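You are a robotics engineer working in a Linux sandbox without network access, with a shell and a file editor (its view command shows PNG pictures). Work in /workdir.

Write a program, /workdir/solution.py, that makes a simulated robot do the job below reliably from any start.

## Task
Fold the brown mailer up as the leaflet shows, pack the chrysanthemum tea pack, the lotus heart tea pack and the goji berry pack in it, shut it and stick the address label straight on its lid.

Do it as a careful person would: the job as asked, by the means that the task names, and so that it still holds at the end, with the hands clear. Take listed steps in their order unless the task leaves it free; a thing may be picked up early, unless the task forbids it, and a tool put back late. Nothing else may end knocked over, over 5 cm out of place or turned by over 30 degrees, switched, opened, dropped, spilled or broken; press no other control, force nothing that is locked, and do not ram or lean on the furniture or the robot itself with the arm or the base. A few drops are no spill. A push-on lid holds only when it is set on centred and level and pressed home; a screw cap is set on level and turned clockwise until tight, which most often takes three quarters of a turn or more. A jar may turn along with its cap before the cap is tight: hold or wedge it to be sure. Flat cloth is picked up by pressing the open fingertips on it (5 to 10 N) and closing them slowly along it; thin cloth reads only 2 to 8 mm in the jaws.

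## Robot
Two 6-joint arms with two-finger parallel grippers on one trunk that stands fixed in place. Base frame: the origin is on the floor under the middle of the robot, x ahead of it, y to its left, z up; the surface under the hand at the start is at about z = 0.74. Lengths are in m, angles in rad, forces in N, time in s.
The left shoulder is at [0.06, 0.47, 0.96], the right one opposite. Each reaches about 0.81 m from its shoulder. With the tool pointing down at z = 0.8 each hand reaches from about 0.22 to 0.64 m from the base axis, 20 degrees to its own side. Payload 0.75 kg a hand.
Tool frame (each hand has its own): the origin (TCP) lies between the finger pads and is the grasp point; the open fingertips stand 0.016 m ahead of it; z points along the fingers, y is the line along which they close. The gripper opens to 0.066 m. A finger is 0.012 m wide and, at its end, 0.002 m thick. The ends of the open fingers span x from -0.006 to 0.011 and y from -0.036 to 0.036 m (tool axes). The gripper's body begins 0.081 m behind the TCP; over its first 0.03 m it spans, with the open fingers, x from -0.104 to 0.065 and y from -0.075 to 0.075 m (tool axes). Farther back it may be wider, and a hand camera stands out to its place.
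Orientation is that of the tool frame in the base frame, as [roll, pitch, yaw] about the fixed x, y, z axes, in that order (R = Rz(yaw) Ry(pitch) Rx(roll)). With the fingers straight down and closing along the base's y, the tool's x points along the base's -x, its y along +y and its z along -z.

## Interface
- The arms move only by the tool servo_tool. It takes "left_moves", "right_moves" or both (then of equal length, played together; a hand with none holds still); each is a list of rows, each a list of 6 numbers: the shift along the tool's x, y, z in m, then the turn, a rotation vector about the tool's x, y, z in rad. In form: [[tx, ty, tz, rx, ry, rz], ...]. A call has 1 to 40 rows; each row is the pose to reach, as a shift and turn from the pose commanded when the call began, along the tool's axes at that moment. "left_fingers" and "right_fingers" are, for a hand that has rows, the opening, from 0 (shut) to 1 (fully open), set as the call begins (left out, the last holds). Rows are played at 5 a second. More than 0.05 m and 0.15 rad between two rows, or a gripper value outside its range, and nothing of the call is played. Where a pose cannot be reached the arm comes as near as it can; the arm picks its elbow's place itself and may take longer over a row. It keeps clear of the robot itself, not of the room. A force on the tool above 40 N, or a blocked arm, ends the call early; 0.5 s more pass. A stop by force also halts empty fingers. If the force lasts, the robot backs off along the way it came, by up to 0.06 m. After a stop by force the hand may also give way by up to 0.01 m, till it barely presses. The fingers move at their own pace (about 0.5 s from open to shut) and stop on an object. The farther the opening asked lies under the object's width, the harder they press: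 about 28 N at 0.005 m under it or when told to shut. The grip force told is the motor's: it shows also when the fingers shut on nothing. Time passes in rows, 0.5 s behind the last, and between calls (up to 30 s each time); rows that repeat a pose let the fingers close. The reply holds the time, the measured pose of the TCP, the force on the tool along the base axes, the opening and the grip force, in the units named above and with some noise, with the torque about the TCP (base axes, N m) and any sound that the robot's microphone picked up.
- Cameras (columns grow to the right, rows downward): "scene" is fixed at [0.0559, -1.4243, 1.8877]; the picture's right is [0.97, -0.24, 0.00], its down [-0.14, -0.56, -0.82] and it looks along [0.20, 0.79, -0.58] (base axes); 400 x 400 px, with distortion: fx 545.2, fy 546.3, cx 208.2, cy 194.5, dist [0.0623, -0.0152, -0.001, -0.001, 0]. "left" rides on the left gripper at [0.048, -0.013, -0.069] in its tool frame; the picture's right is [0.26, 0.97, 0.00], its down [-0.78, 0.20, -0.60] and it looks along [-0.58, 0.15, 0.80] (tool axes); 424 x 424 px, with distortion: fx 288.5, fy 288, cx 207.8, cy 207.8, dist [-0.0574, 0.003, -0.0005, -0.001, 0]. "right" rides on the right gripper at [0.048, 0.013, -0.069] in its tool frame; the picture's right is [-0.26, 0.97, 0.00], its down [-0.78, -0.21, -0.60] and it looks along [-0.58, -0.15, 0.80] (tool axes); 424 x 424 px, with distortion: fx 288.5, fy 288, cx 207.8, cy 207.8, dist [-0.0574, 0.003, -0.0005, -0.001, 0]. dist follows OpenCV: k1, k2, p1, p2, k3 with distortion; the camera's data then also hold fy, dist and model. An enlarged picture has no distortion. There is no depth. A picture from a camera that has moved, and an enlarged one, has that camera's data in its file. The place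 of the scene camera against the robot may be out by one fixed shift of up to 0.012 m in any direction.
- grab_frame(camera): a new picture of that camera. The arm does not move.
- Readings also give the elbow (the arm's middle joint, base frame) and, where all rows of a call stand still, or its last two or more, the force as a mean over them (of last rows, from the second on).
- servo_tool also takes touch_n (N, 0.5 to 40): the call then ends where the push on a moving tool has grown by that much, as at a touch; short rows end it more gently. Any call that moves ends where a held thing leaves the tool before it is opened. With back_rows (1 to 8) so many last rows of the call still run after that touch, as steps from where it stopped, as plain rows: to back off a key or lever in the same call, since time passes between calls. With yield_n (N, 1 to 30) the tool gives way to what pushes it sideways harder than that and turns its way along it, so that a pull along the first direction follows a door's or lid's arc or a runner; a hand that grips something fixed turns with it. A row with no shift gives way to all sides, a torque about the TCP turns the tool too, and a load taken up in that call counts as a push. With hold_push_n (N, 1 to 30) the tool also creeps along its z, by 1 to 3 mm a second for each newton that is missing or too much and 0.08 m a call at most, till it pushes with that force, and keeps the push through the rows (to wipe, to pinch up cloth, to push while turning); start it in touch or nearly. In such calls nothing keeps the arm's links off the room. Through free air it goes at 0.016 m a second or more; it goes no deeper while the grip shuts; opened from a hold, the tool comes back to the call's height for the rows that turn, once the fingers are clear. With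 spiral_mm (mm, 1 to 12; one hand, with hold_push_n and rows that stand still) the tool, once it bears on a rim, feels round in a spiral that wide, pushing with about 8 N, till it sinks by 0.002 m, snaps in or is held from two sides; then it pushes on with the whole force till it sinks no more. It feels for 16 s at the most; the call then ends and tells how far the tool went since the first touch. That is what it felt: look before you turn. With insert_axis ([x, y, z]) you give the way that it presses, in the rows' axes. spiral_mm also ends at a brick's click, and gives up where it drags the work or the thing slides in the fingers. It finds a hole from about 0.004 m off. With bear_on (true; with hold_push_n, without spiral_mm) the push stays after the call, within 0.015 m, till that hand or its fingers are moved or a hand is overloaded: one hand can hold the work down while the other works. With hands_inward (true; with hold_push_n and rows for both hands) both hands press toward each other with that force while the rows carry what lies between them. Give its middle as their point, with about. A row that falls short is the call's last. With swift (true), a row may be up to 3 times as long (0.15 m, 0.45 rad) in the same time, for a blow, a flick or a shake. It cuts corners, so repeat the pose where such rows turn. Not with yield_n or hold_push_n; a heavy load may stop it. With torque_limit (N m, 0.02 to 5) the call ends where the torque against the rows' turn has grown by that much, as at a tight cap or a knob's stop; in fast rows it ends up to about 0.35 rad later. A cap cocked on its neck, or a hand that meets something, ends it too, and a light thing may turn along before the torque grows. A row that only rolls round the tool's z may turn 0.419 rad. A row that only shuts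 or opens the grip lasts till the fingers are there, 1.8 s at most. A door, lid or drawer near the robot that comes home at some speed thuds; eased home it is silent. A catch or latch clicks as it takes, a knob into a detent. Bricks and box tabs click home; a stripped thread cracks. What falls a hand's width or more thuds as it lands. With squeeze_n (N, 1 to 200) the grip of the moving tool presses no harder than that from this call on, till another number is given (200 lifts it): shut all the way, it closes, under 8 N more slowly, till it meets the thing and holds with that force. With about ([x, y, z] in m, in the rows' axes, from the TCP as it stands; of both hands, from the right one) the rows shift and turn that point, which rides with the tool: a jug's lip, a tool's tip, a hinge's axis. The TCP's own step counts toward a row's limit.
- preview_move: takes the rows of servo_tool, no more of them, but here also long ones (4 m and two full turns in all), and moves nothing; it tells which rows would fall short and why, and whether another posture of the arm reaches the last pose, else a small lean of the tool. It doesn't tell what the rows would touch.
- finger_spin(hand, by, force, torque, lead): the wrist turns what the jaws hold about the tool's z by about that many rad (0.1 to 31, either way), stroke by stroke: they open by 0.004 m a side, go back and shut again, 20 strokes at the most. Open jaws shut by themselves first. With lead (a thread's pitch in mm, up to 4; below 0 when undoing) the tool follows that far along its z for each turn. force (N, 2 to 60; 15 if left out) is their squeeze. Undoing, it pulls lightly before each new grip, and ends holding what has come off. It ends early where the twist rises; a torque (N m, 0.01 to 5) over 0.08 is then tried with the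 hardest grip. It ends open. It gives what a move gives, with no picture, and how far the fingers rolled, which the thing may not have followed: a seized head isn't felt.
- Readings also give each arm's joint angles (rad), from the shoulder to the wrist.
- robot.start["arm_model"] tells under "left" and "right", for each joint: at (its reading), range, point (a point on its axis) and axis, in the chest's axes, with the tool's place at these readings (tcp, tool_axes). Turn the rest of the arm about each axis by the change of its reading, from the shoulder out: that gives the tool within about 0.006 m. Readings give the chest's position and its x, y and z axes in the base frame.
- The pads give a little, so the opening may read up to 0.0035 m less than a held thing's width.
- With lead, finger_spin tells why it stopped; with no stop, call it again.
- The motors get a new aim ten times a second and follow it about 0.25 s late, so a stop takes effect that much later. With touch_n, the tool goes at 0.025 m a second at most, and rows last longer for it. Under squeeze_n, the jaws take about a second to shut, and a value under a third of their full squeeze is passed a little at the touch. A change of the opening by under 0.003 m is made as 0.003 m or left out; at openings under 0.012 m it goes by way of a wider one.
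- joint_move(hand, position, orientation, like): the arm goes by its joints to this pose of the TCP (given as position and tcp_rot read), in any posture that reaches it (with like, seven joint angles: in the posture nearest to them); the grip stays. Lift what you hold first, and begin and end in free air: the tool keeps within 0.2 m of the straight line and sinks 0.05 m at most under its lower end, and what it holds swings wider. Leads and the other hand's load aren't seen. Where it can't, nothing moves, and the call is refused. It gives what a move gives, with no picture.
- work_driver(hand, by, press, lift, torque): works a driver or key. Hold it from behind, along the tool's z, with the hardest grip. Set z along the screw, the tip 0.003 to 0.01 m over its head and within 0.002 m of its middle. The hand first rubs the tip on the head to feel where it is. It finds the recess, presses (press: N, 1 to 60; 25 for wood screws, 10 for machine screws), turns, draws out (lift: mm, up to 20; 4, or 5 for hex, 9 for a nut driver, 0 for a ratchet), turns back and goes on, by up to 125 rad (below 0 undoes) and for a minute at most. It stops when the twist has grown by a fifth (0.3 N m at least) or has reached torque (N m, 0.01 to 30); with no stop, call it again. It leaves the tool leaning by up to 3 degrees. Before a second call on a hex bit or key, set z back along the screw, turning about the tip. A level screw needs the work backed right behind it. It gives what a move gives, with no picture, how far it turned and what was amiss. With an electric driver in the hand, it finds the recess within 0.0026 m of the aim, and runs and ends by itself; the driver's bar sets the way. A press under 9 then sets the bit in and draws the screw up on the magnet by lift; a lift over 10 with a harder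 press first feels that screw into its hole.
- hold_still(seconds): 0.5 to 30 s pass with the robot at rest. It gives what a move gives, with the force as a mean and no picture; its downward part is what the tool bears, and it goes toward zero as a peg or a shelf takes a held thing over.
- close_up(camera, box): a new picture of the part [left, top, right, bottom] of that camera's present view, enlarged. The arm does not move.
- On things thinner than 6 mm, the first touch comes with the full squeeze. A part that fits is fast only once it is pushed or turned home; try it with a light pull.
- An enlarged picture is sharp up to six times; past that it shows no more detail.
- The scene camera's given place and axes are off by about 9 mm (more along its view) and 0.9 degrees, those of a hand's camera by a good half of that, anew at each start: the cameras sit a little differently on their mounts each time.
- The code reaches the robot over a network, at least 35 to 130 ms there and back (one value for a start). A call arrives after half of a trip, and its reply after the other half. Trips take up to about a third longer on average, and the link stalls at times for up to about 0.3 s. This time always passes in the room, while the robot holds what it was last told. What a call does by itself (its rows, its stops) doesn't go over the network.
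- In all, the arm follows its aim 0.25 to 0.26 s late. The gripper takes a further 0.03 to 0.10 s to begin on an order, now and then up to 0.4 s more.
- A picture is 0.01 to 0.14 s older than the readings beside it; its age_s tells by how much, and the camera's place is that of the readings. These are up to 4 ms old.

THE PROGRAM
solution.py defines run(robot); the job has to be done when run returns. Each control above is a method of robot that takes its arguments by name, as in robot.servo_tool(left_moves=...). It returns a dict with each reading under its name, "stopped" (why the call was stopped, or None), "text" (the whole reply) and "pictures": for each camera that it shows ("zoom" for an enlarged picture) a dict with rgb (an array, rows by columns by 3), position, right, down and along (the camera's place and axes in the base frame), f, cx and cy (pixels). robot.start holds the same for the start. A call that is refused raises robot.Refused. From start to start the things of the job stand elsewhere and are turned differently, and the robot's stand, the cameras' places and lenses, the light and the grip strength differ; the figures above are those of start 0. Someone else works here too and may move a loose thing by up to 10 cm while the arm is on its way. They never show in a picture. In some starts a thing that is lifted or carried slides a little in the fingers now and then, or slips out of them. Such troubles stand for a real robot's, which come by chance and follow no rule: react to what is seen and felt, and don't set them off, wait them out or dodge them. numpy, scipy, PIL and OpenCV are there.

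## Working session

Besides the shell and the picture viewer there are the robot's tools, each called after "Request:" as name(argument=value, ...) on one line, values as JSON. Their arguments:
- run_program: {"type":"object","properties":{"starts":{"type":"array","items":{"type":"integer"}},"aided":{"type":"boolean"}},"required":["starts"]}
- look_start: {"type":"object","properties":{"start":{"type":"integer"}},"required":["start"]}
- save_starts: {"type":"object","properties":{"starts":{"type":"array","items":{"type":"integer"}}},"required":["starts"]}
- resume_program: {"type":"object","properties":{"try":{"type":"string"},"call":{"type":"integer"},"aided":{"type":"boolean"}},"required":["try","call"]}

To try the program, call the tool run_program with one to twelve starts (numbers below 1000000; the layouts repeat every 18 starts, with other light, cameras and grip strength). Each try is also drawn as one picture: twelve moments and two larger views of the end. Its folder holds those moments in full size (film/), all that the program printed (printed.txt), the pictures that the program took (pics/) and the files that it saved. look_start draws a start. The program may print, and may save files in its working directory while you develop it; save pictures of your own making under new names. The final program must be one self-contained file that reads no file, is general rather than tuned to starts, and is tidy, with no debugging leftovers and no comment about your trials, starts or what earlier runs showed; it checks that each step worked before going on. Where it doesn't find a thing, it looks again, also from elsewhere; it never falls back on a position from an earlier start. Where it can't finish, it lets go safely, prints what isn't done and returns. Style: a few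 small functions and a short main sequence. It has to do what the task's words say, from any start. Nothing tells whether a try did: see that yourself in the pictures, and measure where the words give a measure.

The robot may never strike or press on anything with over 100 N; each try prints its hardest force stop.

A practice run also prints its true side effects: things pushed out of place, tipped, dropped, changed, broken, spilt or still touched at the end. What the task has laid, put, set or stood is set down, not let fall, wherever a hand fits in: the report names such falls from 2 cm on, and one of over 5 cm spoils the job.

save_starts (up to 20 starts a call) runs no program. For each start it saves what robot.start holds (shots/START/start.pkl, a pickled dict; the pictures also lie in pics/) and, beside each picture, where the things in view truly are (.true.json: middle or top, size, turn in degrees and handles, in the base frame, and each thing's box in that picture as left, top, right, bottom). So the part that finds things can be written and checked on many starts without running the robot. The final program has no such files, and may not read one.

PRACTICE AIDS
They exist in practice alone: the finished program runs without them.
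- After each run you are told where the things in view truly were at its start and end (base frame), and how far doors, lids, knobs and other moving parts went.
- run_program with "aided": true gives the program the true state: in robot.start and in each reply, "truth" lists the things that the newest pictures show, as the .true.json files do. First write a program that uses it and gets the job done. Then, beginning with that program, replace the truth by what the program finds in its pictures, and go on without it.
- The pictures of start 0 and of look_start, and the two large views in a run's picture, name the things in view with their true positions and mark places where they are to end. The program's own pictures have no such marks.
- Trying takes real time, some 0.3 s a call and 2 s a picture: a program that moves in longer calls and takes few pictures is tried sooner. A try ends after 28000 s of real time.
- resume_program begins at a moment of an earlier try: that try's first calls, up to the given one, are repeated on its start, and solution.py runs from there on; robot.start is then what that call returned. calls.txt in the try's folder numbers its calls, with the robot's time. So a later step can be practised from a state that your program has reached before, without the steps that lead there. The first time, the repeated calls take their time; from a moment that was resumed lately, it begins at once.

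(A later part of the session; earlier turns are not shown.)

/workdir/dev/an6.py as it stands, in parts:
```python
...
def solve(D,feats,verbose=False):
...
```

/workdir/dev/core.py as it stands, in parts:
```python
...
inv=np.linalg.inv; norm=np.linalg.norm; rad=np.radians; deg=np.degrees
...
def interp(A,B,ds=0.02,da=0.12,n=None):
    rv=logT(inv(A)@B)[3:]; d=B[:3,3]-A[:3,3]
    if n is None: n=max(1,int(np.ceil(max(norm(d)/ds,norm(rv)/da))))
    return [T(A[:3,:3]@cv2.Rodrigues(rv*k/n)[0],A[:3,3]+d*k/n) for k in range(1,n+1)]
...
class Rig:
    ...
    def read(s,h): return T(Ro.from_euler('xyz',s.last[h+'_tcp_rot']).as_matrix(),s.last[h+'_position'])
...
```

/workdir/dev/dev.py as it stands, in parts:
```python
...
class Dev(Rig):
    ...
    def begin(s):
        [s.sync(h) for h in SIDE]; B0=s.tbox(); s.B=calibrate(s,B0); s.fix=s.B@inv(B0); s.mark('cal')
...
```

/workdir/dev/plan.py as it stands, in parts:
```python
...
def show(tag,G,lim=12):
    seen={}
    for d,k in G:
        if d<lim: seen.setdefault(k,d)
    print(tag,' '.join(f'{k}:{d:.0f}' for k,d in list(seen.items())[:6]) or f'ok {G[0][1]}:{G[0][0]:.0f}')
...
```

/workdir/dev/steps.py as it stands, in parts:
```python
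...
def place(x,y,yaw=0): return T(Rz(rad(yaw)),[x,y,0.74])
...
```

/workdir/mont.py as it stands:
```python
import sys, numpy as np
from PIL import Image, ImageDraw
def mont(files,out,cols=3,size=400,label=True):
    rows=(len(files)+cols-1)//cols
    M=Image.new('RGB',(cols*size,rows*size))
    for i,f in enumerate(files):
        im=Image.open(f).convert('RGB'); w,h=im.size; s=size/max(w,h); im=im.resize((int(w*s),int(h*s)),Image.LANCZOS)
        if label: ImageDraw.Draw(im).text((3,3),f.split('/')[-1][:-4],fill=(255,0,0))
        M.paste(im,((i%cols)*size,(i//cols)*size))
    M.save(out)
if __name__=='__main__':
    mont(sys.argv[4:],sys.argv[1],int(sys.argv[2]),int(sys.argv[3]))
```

View /workdir/pics/a.png

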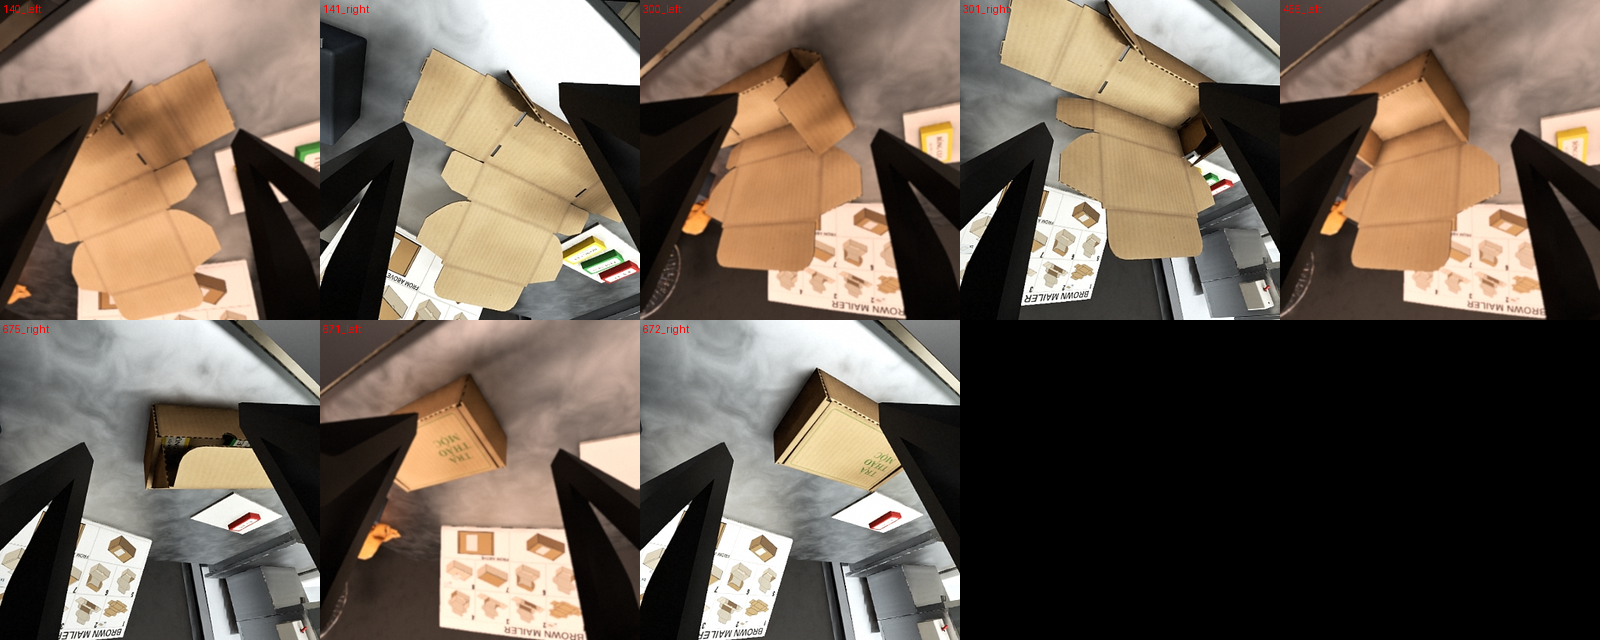

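```bash
cd /workdir; mkdir -p src; cat > src/a_motion.py <<'E'
"""Folds the mailer, packs the three tea packs, shuts the lid and sticks the label on it.

Poses are 4 x 4 matrices in the base frame, in m. Points on the mailer and on other things are given in mm in the
thing's own frame: u from the front wall toward the lid, v to the left, z up. Angles of creases are in degrees.
"""
import itertools

import cv2
import numpy as np
from numpy import degrees, radians
from numpy.linalg import inv, norm
from scipy.spatial.transform import Rotation

TABLE = 0.74
U, V, UP = np.eye(3)
NO_PUSH = np.zeros(3)
TIP = np.array([0.003, 0, 0.0155])
FULL_OPENING = 66


class Trouble(Exception):
    """A move or a step did not go as planned."""


# ---------------------------------------------------------------- geometry

def turn(axis, angle):
    return cv2.Rodrigues(np.asarray(axis, float) * angle)[0]


def pose(axes=np.eye(3), origin=(0, 0, 0)):
    matrix = np.eye(4)
    matrix[:3, :3], matrix[:3, 3] = axes, origin
    return matrix


def from_twist(twist):
    return pose(turn(twist[3:], 1), twist[:3])


def to_twist(matrix):
    return np.r_[matrix[:3, 3], Rotation.from_matrix(matrix[:3, :3]).as_rotvec()]


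def apply(matrix, points):
    return np.asarray(points) @ matrix[:3, :3].T + matrix[:3, 3]


def unit(vector):
    return np.asarray(vector, float) / norm(vector)


def shifted(matrix, shift):
    return pose(origin=shift) @ matrix


def on_table(x, y, yaw=0):
    return pose(turn(UP, radians(yaw)), [x, y, TABLE])


def yaw_of(matrix):
    return degrees(np.arctan2(matrix[1, 0], matrix[0, 0]))


def heading(azimuth, dip=0):
    azimuth, dip = radians([azimuth, dip])
    return np.array([np.cos(azimuth) * np.cos(dip), np.sin(azimuth) * np.cos(dip), -np.sin(dip)])


def tool_axes(along, across):
    """Tool axes with z along the given way and x as near as can be to across."""
    z = unit(along)
    x = unit(across - z * np.dot(across, z))
    return np.column_stack([x, np.cross(z, x), z])


def tool_at(frame, place, along, across, point=TIP):
    """The tool pose that puts a point of the tool on a place (mm) of a frame."""
    axes = tool_axes(along, across)
    return frame @ pose(axes, np.array(place) / 1000 - axes @ point)


def between(start, end, step=0.025, angle=0.12, count=1):
    """At least count evenly spaced poses after start, up to end."""
    rotation, shift = to_twist(inv(start) @ end)[3:], end[:3, 3] - start[:3, 3]
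    count = int(np.ceil(max(count, norm(shift) / step, norm(rotation) / angle)))
    return [pose(start[:3, :3] @ turn(rotation, t), start[:3, 3] + shift * t) for t in np.arange(1, count + 1) / count]


# ---------------------------------------------------------------- arms

JOINT_RANGE = np.array([[-3.054, -1.815, 0.035, -3.054, -1.8326, -3.054], [3.054, 1.2217, 3.1067, 3.054, 2.199, 3.054]])
JOINT_STIFFNESS = np.array([160, 260, 400, 70, 110, 20])
UPPER_ARM, FOREARM, HAND = np.array([0.0595, 0, 0.3]), 0.3, 0.1998


class Arm:
    """One arm: its kinematics, a model of its soft joints, and moves given as true poses of the tool.

    A goal is a pose, or a pair of a pose and the force (N, base axes) with which the fingertip is to push there.
    """

    def __init__(self, rig, name, side):
        self.rig, self.name, self.side = rig, name, side
        self.shoulder = np.array([0.06, side * 0.47, 0.96])
        self.offsets, self.bias = np.zeros(6), np.zeros(6)
        axes = [[0.256 * side, -0.7758, -0.5767], [0.9667, 0.2055 * side, 0.1525 * side], [0, -0.5966, 0.8026]]
        self.mount = pose(Rotation.from_matrix(axes).as_matrix(), [0.0478, -0.0127 * side, -0.0696])
        self.holding = False
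        self.settle()

    def chain(self, q):
        """The tool's pose, the elbow and the wrist at these joint angles."""
        upper = turn(UP, -self.side * q[0]) @ turn(V, q[1])
        fore = upper @ turn(V, q[2])
        axes = fore @ turn(UP, -self.side * q[3]) @ turn(V, q[4]) @ turn(UP, -self.side * q[5])
        elbow = self.shoulder + upper @ UPPER_ARM
        wrist = elbow + FOREARM * fore[:, 2]
        return pose(axes, wrist + HAND * axes[:, 2]), elbow, wrist

    def forward(self, q):
        return self.chain(q)[0]

    def inverse(self, goal, near=None):
        """Joint angles for a tool pose: those nearest to near, or else with the wrist bent the usual way."""
        wrist = goal[:3, 3] - HAND * goal[:3, 2] - self.shoulder
        upper, crook = norm(UPPER_ARM), np.arctan2(UPPER_ARM[0], UPPER_ARM[2])
        cosine = (wrist @ wrist - upper ** 2 - FOREARM ** 2) / (2 * upper * FOREARM)
        if abs(cosine) > 1:
            raise Trouble(f'out of the {self.name} arm\'s reach')
        waist, bend = np.arctan2(wrist[1], wrist[0]), np.arccos(cosine)
        rise = np.arctan2(norm(wrist[:2]), wrist[2]) - np.arctan2(FOREARM * np.sin(bend), upper + FOREARM * cosine)
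        rest = (turn(UP, waist) @ turn(V, rise + bend)).T @ goal[:3, :3]
        signs = np.array([-self.side, 1, 1, -self.side, 1, -self.side])
        both = [signs * [waist, rise - crook, bend + crook, np.arctan2(k * rest[1, 2], k * rest[0, 2]),
                         k * np.arccos(np.clip(rest[2, 2], -1, 1)), np.arctan2(k * rest[2, 1], -k * rest[2, 0])]
                for k in (1, -1)]
        if near is None:
            return both[0]
        return min((near + (q - near + np.pi) % (2 * np.pi) - np.pi for q in both), key=lambda q: abs(q - near).sum())

    def room(self, q):
        """How far (rad) these joint angles are from the nearest end of a joint's range."""
        return min((q - self.offsets - JOINT_RANGE[0]).min(), (JOINT_RANGE[1] - q + self.offsets).min())

    def ease_of(self, goal):
        """How far (rad) a pose is from the joints' ends and from a straight wrist; below 0 if out of reach."""
        try:
            q = self.inverse(goal)
        except Trouble:
            return -1
        return min(self.room(q), q[4])

    def jacobian(self, q):
        tip = apply(self.forward(q), TIP)
        return np.array([apply(self.forward(q + 1e-6 * step), TIP) - tip for step in np.eye(6)]).T / 1e-6

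    def slack(self, q):
        """By how much (rad) each joint trails its command through friction, and by how much it sags."""
        tool, elbow, wrist = self.chain(q)
        masses = 0.6 * elbow + 0.375 * (elbow + wrist) + 0.9 * (wrist + 0.1 * tool[:3, 2]) - 2.25 * self.shoulder
        load = 9.81 * masses @ turn(UP, -self.side * q[0])[:, 0]
        return np.array([2.5, 7 + 1.6 * load, 7, 2.5, 3.5, 2.5]) / 1000, np.array([0, 4.5 + 2.4 * load, 5.5, -2.3, 0, 0]) / 1000

    def reading(self, what):
        return np.array(self.rig.reply[f'{self.name}_{what}'])

    def read_pose(self):
        return pose(Rotation.from_euler('xyz', self.reading('tcp_rot')).as_matrix(), self.reading('position'))

    def joints(self):
        """The joint angles as read, refined by the finer reading of the tool's pose."""
        coarse = np.delete(self.reading('joint angles'), 2)
        try:
            fine = self.inverse(self.read_pose(), coarse)
        except Trouble:
            return coarse
        return fine if abs(fine - coarse).max() < 0.02 else coarse

    def actual(self):
        return self.forward(self.joints() + self.offsets)

    def goal(self):
        return self.forward(self.aim + self.offsets)

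    def miss(self):
        return apply(self.goal(), TIP) - apply(self.actual(), TIP)

    def opening(self):
        return 1000 * float(self.reading('width'))

    def at(self, frame, place, lean_u, lean_v, azimuth, point=TIP):
        """The tool on a place with its body leaning by these slopes; all is mirrored for the right arm."""
        mirror = np.array([1, self.side, 1])
        return tool_at(frame, place * mirror, [-lean_u, -lean_v, -1] * mirror, heading(azimuth) * mirror, point * mirror)

    def settle(self):
        """Makes the commanded pose equal to the pose as read, so that later rows start from a known pose."""
        position, angles = self.reading('position').round(4), self.reading('tcp_rot').round(3)
        self.command = pose(Rotation.from_euler('xyz', angles).as_matrix(), position)
        self.aim = self.joints() + self.slack(self.joints())[1]
        self.way, self.push = np.zeros(6), NO_PUSH
        self.rig.call('joint_move', hand=self.name, position=position.tolist(), orientation=angles.tolist())

    def commands(self, path):
        """For each pair of joint angles and push: the pose to command, and the arm's state once it is there."""
        aim, way, push, rows = self.aim, self.way, self.push, []
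        for q, force in path:
            give = self.jacobian(q).T / JOINT_STIFFNESS[:, None]
            q = q - self.offsets
            way = np.clip(way + (q - aim + 0.15 * give @ (force - push)) / 0.003, -1, 1)
            aim, push = q, force
            friction, sag = self.slack(q)
            rows.append((self.forward(q + give @ push + friction * way - sag + self.bias), aim, way, push))
        return rows

    def checked(self, q):
        if self.room(q) < 0:
            raise Trouble(f'beyond a joint\'s range in the {self.name} arm')
        return q

    def line(self, goals, step=0.025):
        """The path that runs straight through the goals."""
        start, q, push, path = self.goal(), self.aim + self.offsets, self.push, []
        for goal in goals:
            end, force = goal if isinstance(goal, tuple) else (goal, NO_PUSH)
            poses = between(start, end, step, count=max(1, norm(force - push) / 6))
            for i, middle in enumerate(poses, 1):
                q = self.checked(self.inverse(middle, q))
                path.append((q, push + (force - push) * i / len(poses)))
            start, push = end, force
        return path

    def swing(self, goals):
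        """The path on which the joints turn evenly from goal to goal."""
        start, path, shares = self.aim + self.offsets, [], np.linspace(0, 1, 41)
        for goal in goals:
            end = self.checked(self.inverse(goal))
            poses = [self.forward(start + (end - start) * t) for t in shares]
            steps = np.array([to_twist(inv(a) @ b) for a, b in zip(poses, poses[1:])])
            rows = np.r_[0, np.maximum(norm(steps[:, :3], axis=1) / 0.04, norm(steps[:, 3:], axis=1) / 0.135).cumsum()]
            marks = np.linspace(0, rows[-1], int(rows[-1]) + 2)[1:]
            path += [(start + (end - start) * t, NO_PUSH) for t in np.interp(marks, rows, shares)]
            start = end
        return path

    def go(self, *goals, step=0.025, **options):
        self.rig.play({self: self.line(goals, step)}, **options)

    def fly(self, *goals, **options):
        self.rig.fly({self: goals}, **options)

    def grip(self, opening, rows=3, **options):
        self.go(*[(self.goal(), self.push)] * rows, opening=opening, **options)

    def learn(self, gain):
        error = np.clip(self.aim - self.joints() - 0.002 * self.way, -0.01, 0.01)
        self.bias = np.clip(self.bias + gain * error, -0.012, 0.012)

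    def trim(self):
        """In free air, takes out what is left between the goal and the place reached."""
        for _ in range(2):
            if norm(self.miss()) < 0.002:
                return
            error = self.aim - self.joints()
            self.learn(0.7 * (self.way * np.sign(error) > 0.9))
            self.way = np.where(abs(error) > 0.003, np.sign(error), self.way)
            self.go((self.goal(), self.push))

    def rise(self, height=0.1):
        self.go(shifted(self.goal(), 0.008 * UP), shifted(self.goal(), height * UP))

    def bear(self, force):
        """Presses down until the force reads as asked."""
        for _ in range(6):
            short = force - self.reading('ft_force')[2]
            if abs(short) < 3:
                return
            self.go((self.goal(), self.push - np.clip(0.7 * short, -8, 10) * UP))

    def touch_down(self, goal, force):
        """Comes down on the surface at the goal and presses on it."""
        self.go(shifted(goal, 0.012 * UP))
        self.go(shifted(goal, 0.002 * UP), (shifted(goal, 0.002 * UP), -min(6, force / 2) * UP), step=0.006)
        self.bear(force)

    def crease(self, normal, rounds=8):
        """Keeps the fingertip on its goal against a crease that slowly gives, with 27 N at most."""
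        for _ in range(rounds):
            more = min(np.clip(800 * self.miss() @ normal, -4, 4), 27 + self.reading('ft_force') @ normal)
            self.go((self.goal(), self.push + more * normal))


class Rig:
    """The robot with its two arms."""

    def __init__(self, robot):
        self.robot, self.reply, self.clicks = robot, robot.start, 0
        self.arms = self.left, self.right = Arm(self, 'left', 1), Arm(self, 'right', -1)
        self.left.other, self.right.other = self.right, self.left

    def call(self, name, **arguments):
        try:
            reply = getattr(self.robot, name)(**arguments)
        except self.robot.Refused as refusal:
            raise Trouble(f'{name} was refused: {refusal}') from None
        if 'left_position' in reply:
            self.reply = reply
        self.clicks += str(reply.get('heard')).count('click')
        return reply

    def wait(self, seconds):
        self.call('hold_still', seconds=seconds)

    def fly(self, goals, **options):
        paths = {arm: arm.swing(poses) for arm, poses in goals.items()}
        self.play(paths, **options)
        for arm, path in paths.items():
            arm.learn(0.3 * (abs(path[-1][0] - path[-3:][0][0]) > 0.01))

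    def play(self, paths, opening=None, **options):
        """Plays the arms' paths together; the opening (mm) is set as they begin."""
        length = max(map(len, paths.values()))
        plans = {arm: arm.commands(path + path[-1:] * (length - len(path))) for arm, path in paths.items()}
        if opening is not None:
            options.update({f'{arm.name}_fingers': min(1, opening / FULL_OPENING) for arm in paths})
        rows, last = [], {arm: arm.command for arm in paths}
        for i in range(length):
            count = max(len(between(last[arm], plans[arm][i][0], 0.048, 0.145)) for arm in paths)
            parts = [between(last[arm], plans[arm][i][0], 1, 4, count) for arm in paths]
            rows += [(i, dict(zip(paths, poses))) for poses in zip(*parts)]
            last = rows[-1][1]
        for first in range(0, len(rows), 40):
            part = rows[first:first + 40]
            moves = {f'{arm.name}_moves': [to_twist(inv(arm.command) @ row[arm]).tolist() for _, row in part] for arm in paths}
            reply = self.call('servo_tool', **moves, **options)
            for arm in paths:
                arm.command = part[-1][1][arm]
                _, arm.aim, arm.way, arm.push = plans[arm][part[-1][0]]
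            stop = reply['stopped'] or ('out of reach' in reply['text'] and 'a pose was out of reach')
            if stop:
                for arm in paths:
                    arm.settle()
                if 'left the tool' not in stop or any(arm.holding for arm in paths):
                    raise Trouble(stop)
                done = part[min(int(stop.split('row ')[1].split()[0]), len(part)) - 1][0]
                return self.play({arm: path[min(done, len(path) - 1):] for arm, path in paths.items()}, **options)
E
cat > src/b_model.py <<'E'


# ---------------------------------------------------------------- the mailer's shape

def mailer_panels():
    """For each panel of the flat blank: its parent, a point of its crease, the way out from it, and its outline."""
    def mirrored(half):
        return half + [(u, -v) for u, v in half[::-1]]

    panels = {
        'base': (None, None, None, mirrored([(-59, 98.2), (59, 98.2)])),
        'front': ('base', (-59, 0), (-1, 0), mirrored([(-113, 0.1), (-115, 6.5), (-119, 10), (-124, 11), (-124, 95), (-59, 95)])),
        'back': ('base', (59, 0), (1, 0), mirrored([(59, 95), (124, 95)])),
        'lid': ('back', (124, 0), (1, 0), mirrored([(124, 87), (238.7, 87)])),
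        'tuck': ('lid', (238.7, 0), (1, 0), mirrored([(238.7, 82.5), (275, 82.5), (282.3, 81), (290.4, 75.8), (295, 69), (297.3, 60)])),
    }
    ear = [(62.6, 95), (62.6, 146), (66.5, 150), (106, 150), (120.3, 124.3), (122, 95)]
    wing = [(126.5, 87), (128.2, 96.5), (131.7, 105), (138, 114), (148, 124.3), (162, 135), (174.6, 142.8), (211.7, 142.8), (232, 87)]
    for side, name in ((1, 'left'), (-1, 'right')):
        for panel, parent, crease, outline in (
                ('front ear', 'front', 95, [(-u, v) for u, v in ear[::-1]]),
                ('back ear', 'back', 95, ear),
                ('wing', 'lid', 87, wing),
                ('outer', 'base', 98.2, [(-60.4, 98.2), (-60.4, 163.4), (60.4, 163.4), (60.4, 98.2)]),
                ('top', f'{name} outer', 163.4, [(-56.4, 163.4), (-56.1, 170.2), (56.1, 170.2), (56.4, 163.4)]),
                ('inner', f'{name} top', 170.2, [(-56.1, 170.2), (-53.3, 233.5), (53.3, 233.5), (56.1, 170.2)])):
            panels[f'{name} {panel}'] = (parent, (0, side * crease), (0, side), [(u, side * v) for u, v in outline[::side]])
    return panels


PANELS = mailer_panels()
NAMES = list(PANELS)
CARD = 0.003


def crease_line(name):
    """A point (m) and the axis of a panel's crease in the flat blank."""
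    _, point, out, _ = PANELS[name]
    return np.array([point[0] / 1000, point[1] / 1000, CARD / 2]), np.array([out[1], -out[0], 0.])


def folded(angles):
    """For each panel, the transform from the flat blank to its place at these crease angles."""
    frames = {'base': np.eye(4)}
    for name in NAMES[1:]:
        point, axis = crease_line(name)
        axes = turn(axis, radians(angles.get(name, 0)))
        frames[name] = frames[PANELS[name][0]] @ pose(axes, point - axes @ point)
    return frames


def spot(angles, panel, u, v, z=0):
    """Where a point of the flat blank lies when it is folded to these angles."""
    return apply(folded(angles)[panel], np.array([u, v, z]) / 1000) * 1000


def carries(name, panel):
    """Whether the panel moves when the crease of that name is folded."""
    return panel is not None and (panel == name or carries(name, PANELS[panel][0]))


def panel_map():
    """The number of the panel at each mm of the flat blank, which lies round the middle of this picture."""
    picture = np.full((640, 640), -1, np.int16)
    for i, name in enumerate(NAMES):
        cv2.fillPoly(picture, [np.int32((np.array(PANELS[name][3]) + 320) * 8)], i, shift=3)
    return picture


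PANEL_MAP = panel_map()


def panel_at(points):
    cells = np.clip(np.nan_to_num(points[..., :2]) * 1000 + 320.5, 0, 639).astype(int)
    return PANEL_MAP[cells[..., 1], cells[..., 0]]


def outline_points(outline, spacing):
    """Evenly spaced points (m) on a clockwise outline (mm), and the way out at each."""
    points, outward = [], []
    corners = np.c_[np.array(outline, float), np.zeros(len(outline))]
    for start, end in zip(corners, np.roll(corners, -1, 0)):
        count = int(round(norm(end - start) / spacing))
        points += [(start + (end - start) * (i + 0.5) / count) / 1000 for i in range(count)]
        outward += [np.cross(UP, unit(end - start))] * count
    return np.array(points), np.array(outward)


def mailer_edges():
    """Points on the panels' edges, the way out, the panel, and the panel whose crease it is (0 at a cut edge)."""
    edges = []
    for i, name in enumerate(NAMES):
        points, outward = outline_points(PANELS[name][3], 5)
        for point, out, beyond in zip(points, outward, panel_at(points + 0.002 * outward)):
            joined = beyond >= 0 and (PANELS[NAMES[beyond]][0] == name or PANELS[name][0] == NAMES[beyond])
            edges.append((point, out, i, max(i, beyond) if joined else 0))
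    return [np.array(column) for column in zip(*edges)]


EDGE_POINT, EDGE_OUT, EDGE_PANEL, EDGE_CREASE = mailer_edges()
CARRIES = np.array([[carries(name, panel) for name in NAMES[1:]] for panel in NAMES])
E
cat > src/c_track.py <<'E'


# ---------------------------------------------------------------- pictures

def sample(picture, pixels):
    pixels = pixels.astype(np.float32)
    return cv2.remap(picture, pixels[..., 0], pixels[..., 1], cv2.INTER_LINEAR, borderMode=cv2.BORDER_CONSTANT)


def blur(picture, sigma):
    return cv2.GaussianBlur(picture, (0, 0), sigma)


class View:
    """A hand camera's picture without distortion, and the camera's pose."""

    def __init__(self, arm):
        shot = arm.rig.call('grab_frame', camera=arm.name)['pictures'][arm.name]
        self.arm, self.joints = arm, arm.joints()
        self.camera = arm.actual() @ arm.mount
        self.lens = np.array([[shot['f'], 0, shot['cx']], [0, shot.get('fy', shot['f']), shot['cy']], [0, 0, 1]])
        self.rgb = cv2.undistort(shot['rgb'], self.lens, np.array(shot.get('dist', [0.] * 5))).astype(np.float32)

    def project(self, points):
        """Pixels of points in the base frame; those behind the camera come far outside the picture."""
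        local = apply(inv(self.camera), points) @ self.lens.T
        return np.where(local[..., 2:] > 0.02, local[..., :2] / np.maximum(local[..., 2:], 0.02), -1e4)

    def on_plane(self, pixels, height):
        """The points at this height that the pixels show."""
        rays = np.c_[pixels, np.ones(len(pixels))] @ inv(self.lens).T @ self.camera[:3, :3].T
        return self.camera[:3, 3] + rays * (height - self.camera[2, 3]) / np.minimum(rays[:, 2:], -1e-3)

    def inside(self, pixels):
        return (pixels > 4).all(-1) & (pixels < len(self.rgb) - 5).all(-1)

    def warmth(self):
        """Red against blue in the well exposed pixels."""
        red, _, blue = self.rgb[(self.rgb.max(2) > 60) & (self.rgb.max(2) < 250)].T
        return np.log((red + 5) / (blue + 5))

    def layers(self):
        """Per pixel: how brown it is (grey 0, card 1), its brightness against its surroundings, and its brightness."""
        if not hasattr(self, 'cached'):
            grey, card = np.exp(self.arm.warmths)
            red, green, blue = np.moveaxis(blur(self.rgb, 0.6), 2, 0)
            level = blur(red, 2.5) + 12
            brown = (red - np.minimum(grey * blue, 255)) / (level * (1 - grey / card))
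            self.cached = np.dstack([np.clip(brown, -0.2, 1.4), np.log(green + 15), red]).astype(np.float32)
        return self.cached

    def slopes(self, points, normals):
        """How far each point's picture moves along its normal (px) for a shift of the point (m, base axes)."""
        local = apply(inv(self.camera), points)
        scaled = normals * np.diag(self.lens)[:2] / local[:, 2:]
        return np.c_[scaled, -(scaled * local[:, :2]).sum(1) / local[:, 2]] @ self.camera[:3, :3].T


def learn_colours(views):
    """Tells how warm the grey table and the brown card look to the camera that took these views."""
    warmth = np.concatenate([view.warmth()[::7] for view in views])
    levels = np.percentile(warmth, [15, 92])
    for _ in range(8):
        levels = np.array([np.median(warmth[warmth < levels.mean()]), np.median(warmth[warmth >= levels.mean()])])
    views[0].arm.warmths = levels


def seen_edges(view, frames, angles):
    """The mailer's edge points in view: panel, place, pixel, normal in the picture, and whether card lies behind."""
    eye = view.camera[:3, 3]
    backward = inv(frames)
    eyes = backward[:, :3, :3] @ eye + backward[:, :3, 3]
    sight = eyes[EDGE_PANEL] - EDGE_POINT
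    inside_seen = sight[:, 2] > CARD / 2
    bent = np.array([0] + [abs(angles.get(name, 0)) for name in NAMES[1:]])[EDGE_CREASE] > 30
    keep = (EDGE_CREASE == 0) | (bent & ~inside_seen)
    local = EDGE_POINT + CARD * np.outer(inside_seen != ((sight * EDGE_OUT).sum(1) > 0), UP)
    panel, local, out = EDGE_PANEL[keep], local[keep], EDGE_OUT[keep]
    axes = frames[panel, :3, :3]
    points = np.einsum('nij,nj->ni', axes, local) + frames[panel, :3, 3]
    out, along = np.einsum('nij,nj->ni', axes, out), np.einsum('nij,nj->ni', axes, np.cross(out, UP))
    across = np.cross(along, points - eye)
    across *= np.sign((across * out).sum(1, keepdims=True)) / norm(across, axis=1, keepdims=True)
    pixels = view.project(points)
    tangents = view.project(points + 0.001 * along) - pixels
    normals = tangents[:, ::-1] * [1, -1] / (norm(tangents, axis=1, keepdims=True) + 1e-9)
    normals *= np.sign(((view.project(points + 0.001 * across) - pixels) * normals).sum(1, keepdims=True))
    rays = (points + 0.003 * across - eye) @ backward[:, :3, :3].transpose(0, 2, 1)
    share = (CARD / 2 - eyes[:, 2:]) / (rays[..., 2] + 1e-12)
    hit = (panel_at(eyes[:, None] + share[..., None] * rays) == np.arange(len(NAMES))[:, None]) & (share > 0)
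    hidden = (hit & (share < 1 - 0.005 / norm(points - eye, axis=1))).any(0)
    keep = view.inside(pixels) & ~hidden
    return panel[keep], points[keep], pixels[keep], normals[keep], hit.any(0)[keep]


def match_edges(view, base, angles, reach):
    """Looks up to reach px across each edge. Gives panels, places, normals, offsets, strengths and a score."""
    frames = base @ np.array(list(folded(angles).values()))
    panel, points, pixels, normals, backed = seen_edges(view, frames, angles)
    if not len(panel):
        return panel, points, normals, np.zeros(0), np.zeros(0), np.zeros(0)
    offsets = np.arange(-np.ceil(reach) - 4, np.ceil(reach) + 4.1)
    brown, light, red = np.moveaxis(sample(view.layers(), pixels[:, None] + normals[:, None] * offsets[:, None]), 2, 0)
    within, beyond = brown[:, :-6], brown[:, 6:]
    drop = (brown[:, 2:-4] - brown[:, 4:-2]) * np.clip(2.2 - 3 * beyond, 0, 1) / 0.25
    step = abs(light[:, 2:-4] - light[:, 4:-2]) * np.clip(3 * beyond - 0.6, 0, 1) / 0.2
    response = np.maximum(np.where(backed[:, None], step, drop), 0) * np.clip(3 * within - 0.6, 0, 1)
    offsets = offsets[3:-3]
    rating = response / (response + 0.5) * np.exp(-0.5 * (offsets / reach) ** 2)
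    rows, best = np.arange(len(panel)), rating[:, 1:-1].argmax(1) + 1
    before, peak, after = (response[rows, best + k] for k in (-1, 0, 1))
    found = offsets[best] + np.clip(0.5 * (before - after) / np.minimum(before - 2 * peak + after, -1e-3), -1, 1)
    middle = len(offsets) // 2
    covered = (red[:, middle] < 70) & (within[:, middle] < 0.35)
    strength = rating[rows, best] * np.where(backed, 0.6, 1)
    score = (strength - np.where(backed, 0.2, 0.35)) * ~covered
    return panel, points, normals, found, strength * ~covered, score


def rate_fit(views, base, angles, reach):
    return sum(match_edges(view, base, angles, reach)[-1].sum() for view in views)


def refine_fit(views, base, angles, spread, camera_spread, reaches):
    """Fits the mailer's place, its creases and the cameras' poses to the edges in the views.

    spread and camera_spread tell how far each may be off: x, y, yaw and the creases; a twist for each camera.
    Gives the place, the angles and the information matrix; the views' cameras are corrected in place.
    """
    spread = np.r_[spread, np.tile(camera_spread, len(views))]
    total, own = np.zeros(len(spread)), len(NAMES) + 2
    for reach in reaches:
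        frames, slopes, offsets, strengths = folded(angles), [], [], []
        lines = [(base[:3, 3], UP)] + [(apply(base @ frames[name], point), (base @ frames[name])[:3, :3] @ axis)
                                       for name in NAMES[1:] for point, axis in [crease_line(name)]]
        centres, axes = np.array(lines).transpose(1, 0, 2)
        for i, view in enumerate(views):
            panel, points, normals, found, strength, _ = match_edges(view, base, angles, reach)
            shift, rows = view.slopes(points, normals), np.zeros((len(panel), len(spread)))
            rows[:, :2] = shift[:, :2]
            rows[:, 2:own] = (np.cross(axes, points[:, None] - centres) * shift[:, None]).sum(2)
            rows[:, 3:own] *= CARRIES[panel]
            swing = np.cross(points - view.camera[:3, 3], shift)
            rows[:, own + 6 * i:own + 6 * i + 6] = -np.c_[shift @ view.camera[:3, :3], swing @ view.camera[:3, :3]]
            slopes.append(rows), offsets.append(found), strengths.append(strength)
        slopes, offsets, strengths = np.vstack(slopes), np.concatenate(offsets), np.concatenate(strengths)
        change = np.zeros(len(spread))
        for width in (reach / 1.5, reach / 3, reach / 3):
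            weights = strengths ** 2 / (1 + ((offsets - slopes @ change) / width) ** 2) ** 2
            information = slopes.T @ (slopes * weights[:, None]) + np.diag(spread ** -2.)
            change = np.linalg.solve(information, slopes.T @ (weights * offsets) - total / spread ** 2)
        total += change
        base = shifted(base, [*change[:2], 0]) @ pose(turn(UP, change[2]))
        angles = {name: angles.get(name, 0) + more for name, more in zip(NAMES[1:], degrees(change[3:own]))}
        for view, twist in zip(views, change[own:].reshape(-1, 6)):
            view.camera = view.camera @ from_twist(twist)
    return base, angles, information
E
cat > dev/off.py <<'E'
"""offline helpers: load the src modules, rebuild views from logs"""
import glob,pickle,sys,time,types
exec(''.join(open(f).read() for f in sorted(glob.glob('/workdir/src/*.py'))))
np.set_printoptions(precision=2,suppress=True,linewidth=220)
class FakeRig:
    def call(s,name,**k): return s.next
def fake_arm(name,reply):
    r=FakeRig(); r.reply=reply; r.next=None; return Arm(r,name,1 if name=='left' else -1)
def fake_view(arm,reply,pic):
    arm.rig.reply=reply; arm.rig.next={'pictures':{arm.name:pic}}; return View(arm)
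def overlay(view,base,angles,reach=2,scale=1):
    im=cv2.resize(view.rgb.astype(np.uint8),None,fx=scale,fy=scale); p,P,n,f,s,sc=match_edges(view,base,angles,reach)
    for q,a in zip(view.project(P),sc): cv2.circle(im,tuple(np.int32((q+.5)*scale)),1,(0,255,0) if a>0 else (255,0,0) if a<0 else (0,120,255),-1)
    return im
def sheet(ims,cols,size=None,out='/workdir/pics/a.png'):
    ims=[cv2.resize(i,(size,size),interpolation=cv2.INTER_AREA) if size else i for i in ims]; ims+=[ims[0]*0]*(-len(ims)%cols)
    cv2.imwrite(out,np.vstack([np.hstack(ims[i:i+cols]) for i in range(0,len(ims),cols)])[...,::-1])
E
cat > dev/p1.py <<'E'
from off import *
OLD={'fear':'front ear','bear':'back ear'}
nm=lambda k:k if k[-1] not in 'LR' else {'L':'left ','R':'right '}[k[-1]]+OLD.get(k[:-1],k[:-1])
cal=pickle.load(open('../runs/013_start3/mark_cal.pkl','rb')); L=pickle.load(open('../runs/013_start3/log.pkl','rb'))
arms={h:fake_arm(h,L[0][2]) for h in ('left','right')}
for h,a in arms.items():
    a.offsets=cal['off'][h]; a.mount=cal['mount'][h]; learn_colours([fake_view(a,r['state'],r['pictures'][h]) for n,k,r in L[1:27] if k.get('camera')==h]); print(a.warmths)
ims=[]; rng=np.random.default_rng(0)
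for run,mark in (('032','front'),('041','back'),('047','sideL'),('050','sideR'),('058','packed'),('060','shut')):
    m=pickle.load(open(f'../runs/{run}_start3/mark_{mark}.pkl','rb')); L=pickle.load(open(f'../runs/{run}_start3/log.pkl','rb')); 
    i=[i for i,(n,k,r) in enumerate(L) if n=='hold_still' and r['clock']==m['last']['clock']][0]
    vs=[[fake_view(a,r['state'],r['pictures'][h]) for n,k,r in L[1:i] if k.get('camera')==h and n=='grab_frame' and r['state'][h+'_position'][2]>0.93 and r['state'][h+'_width']>.06][-1] for h,a in arms.items()]
    A={nm(k):v for k,v in m['ang'].items()}; t=time.time()
    B,a,I=refine_fit(vs,m['B']@pose(turn(UP,.03),[.004,-.004,0]),{k:v+rng.normal()*3 for k,v in A.items()},np.r_[.01,.01,.1,[.1]*16],[.001]*3+[.004]*3,[10,8,6,4,3,2,2])
    print(run,round(time.time()-t,2),to_twist(inv(m['B'])@B)[[0,1,5]]*1000,' '.join(f'{k}:{A.get(k,0):.0f}/{v:.0f}' for k,v in a.items() if abs(v-A.get(k,0))>2),round(rate_fit(vs,B,a,2)))
    ims+=[overlay(v,B,a) for v in vs]
sheet(ims,4,380)
E
cd dev; python3 p1.py
```

```text
[0.27 0.66]
[-0.01  0.37]
032 0.05 [-0.13  0.08 -0.15] lid:-0/-3 right front ear:-19/-2 right back ear:-0/4 186
041 0.05 [-1.06  0.32 -7.59] front:82/80 left inner:0/2 right front ear:-19/-12 201
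047 0.05 [ -0.76   0.73 -17.59] left front ear:90/83 left back ear:90/98 right front ear:-19/-9 right top:-0/2 204
050 0.06 [-0.7   0.25 -5.94] left back ear:90/95 right front ear:90/80 right top:80/84 207
058 0.06 [ -0.21   1.16 -11.66] front:90/96 back:88/91 lid:0/-3 left front ear:90/86 left back ear:90/83 left wing:87/90 left top:92/98 left inner:87/81 right front ear:90/87 right back ear:90/87 right wing:86/82 right top:94/96 right inner:86/90 223
060 0.06 [ 0.38 -1.26  1.23] left front ear:90/83 left back ear:90/96 left wing:89/92 left inner:87/91 right back ear:90/93 right wing:89/94 right top:94/92 right inner:86/82 197
```

View /workdir/pics/a.png

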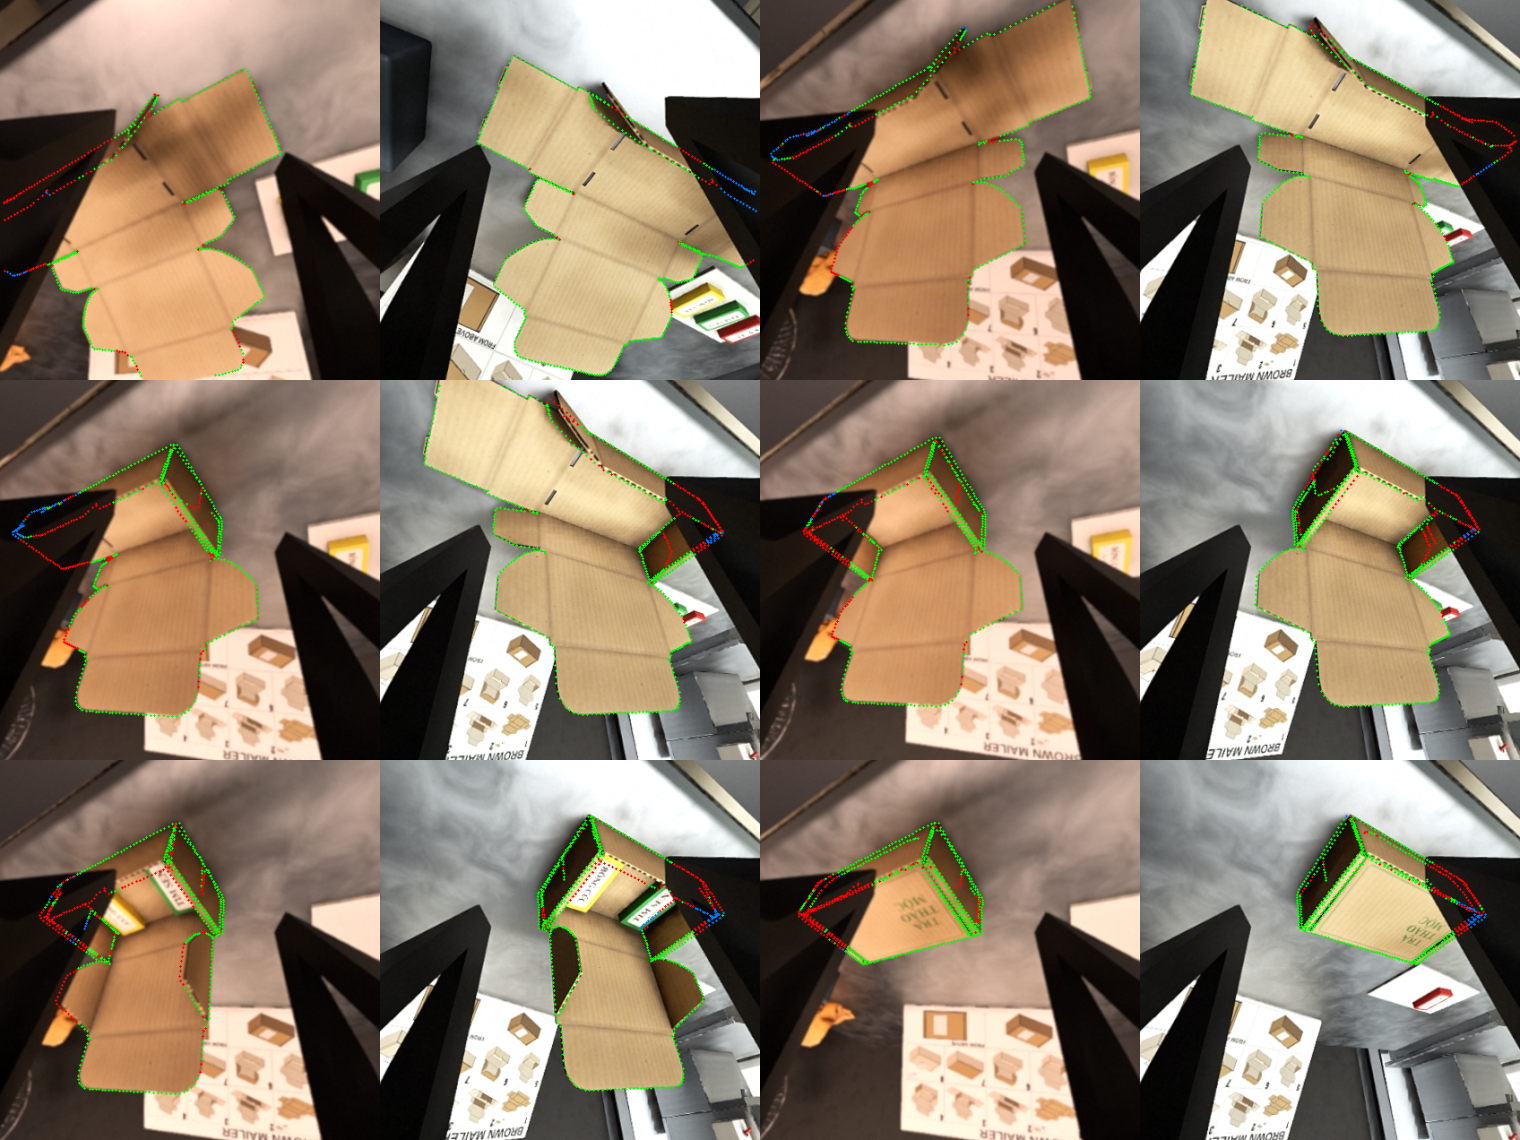

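```bash
cd /workdir; ls runs/058_start3/pics/*_left.png | head -12 | tr '\n' ' '; f=($(ls runs/058_start3/pics/*_left.png | grep -v 000_)); python3 mont.py pics/a.png 5 300 ${f[0]} ${f[1]} ${f[3]} ${f[7]} ${f[9]} ${f[8]} ${f[12]} $(ls runs/061_start3/pics/*_right.png | grep -v 000_ | head -2) shots/13/pics/000_left.png
```

```text
runs/058_start3/pics/538_left.png runs/058_start3/pics/540_left.png runs/058_start3/pics/548_left.png runs/058_start3/pics/553_left.png runs/058_start3/pics/557_left.png runs/058_start3/pics/559_left.png runs/058_start3/pics/568_left.png runs/058_start3/pics/572_left.png runs/058_start3/pics/578_left.png runs/058_start3/pics/582_left.png runs/058_start3/pics/584_left.png runs/058_start3/pics/592_left.png 
```

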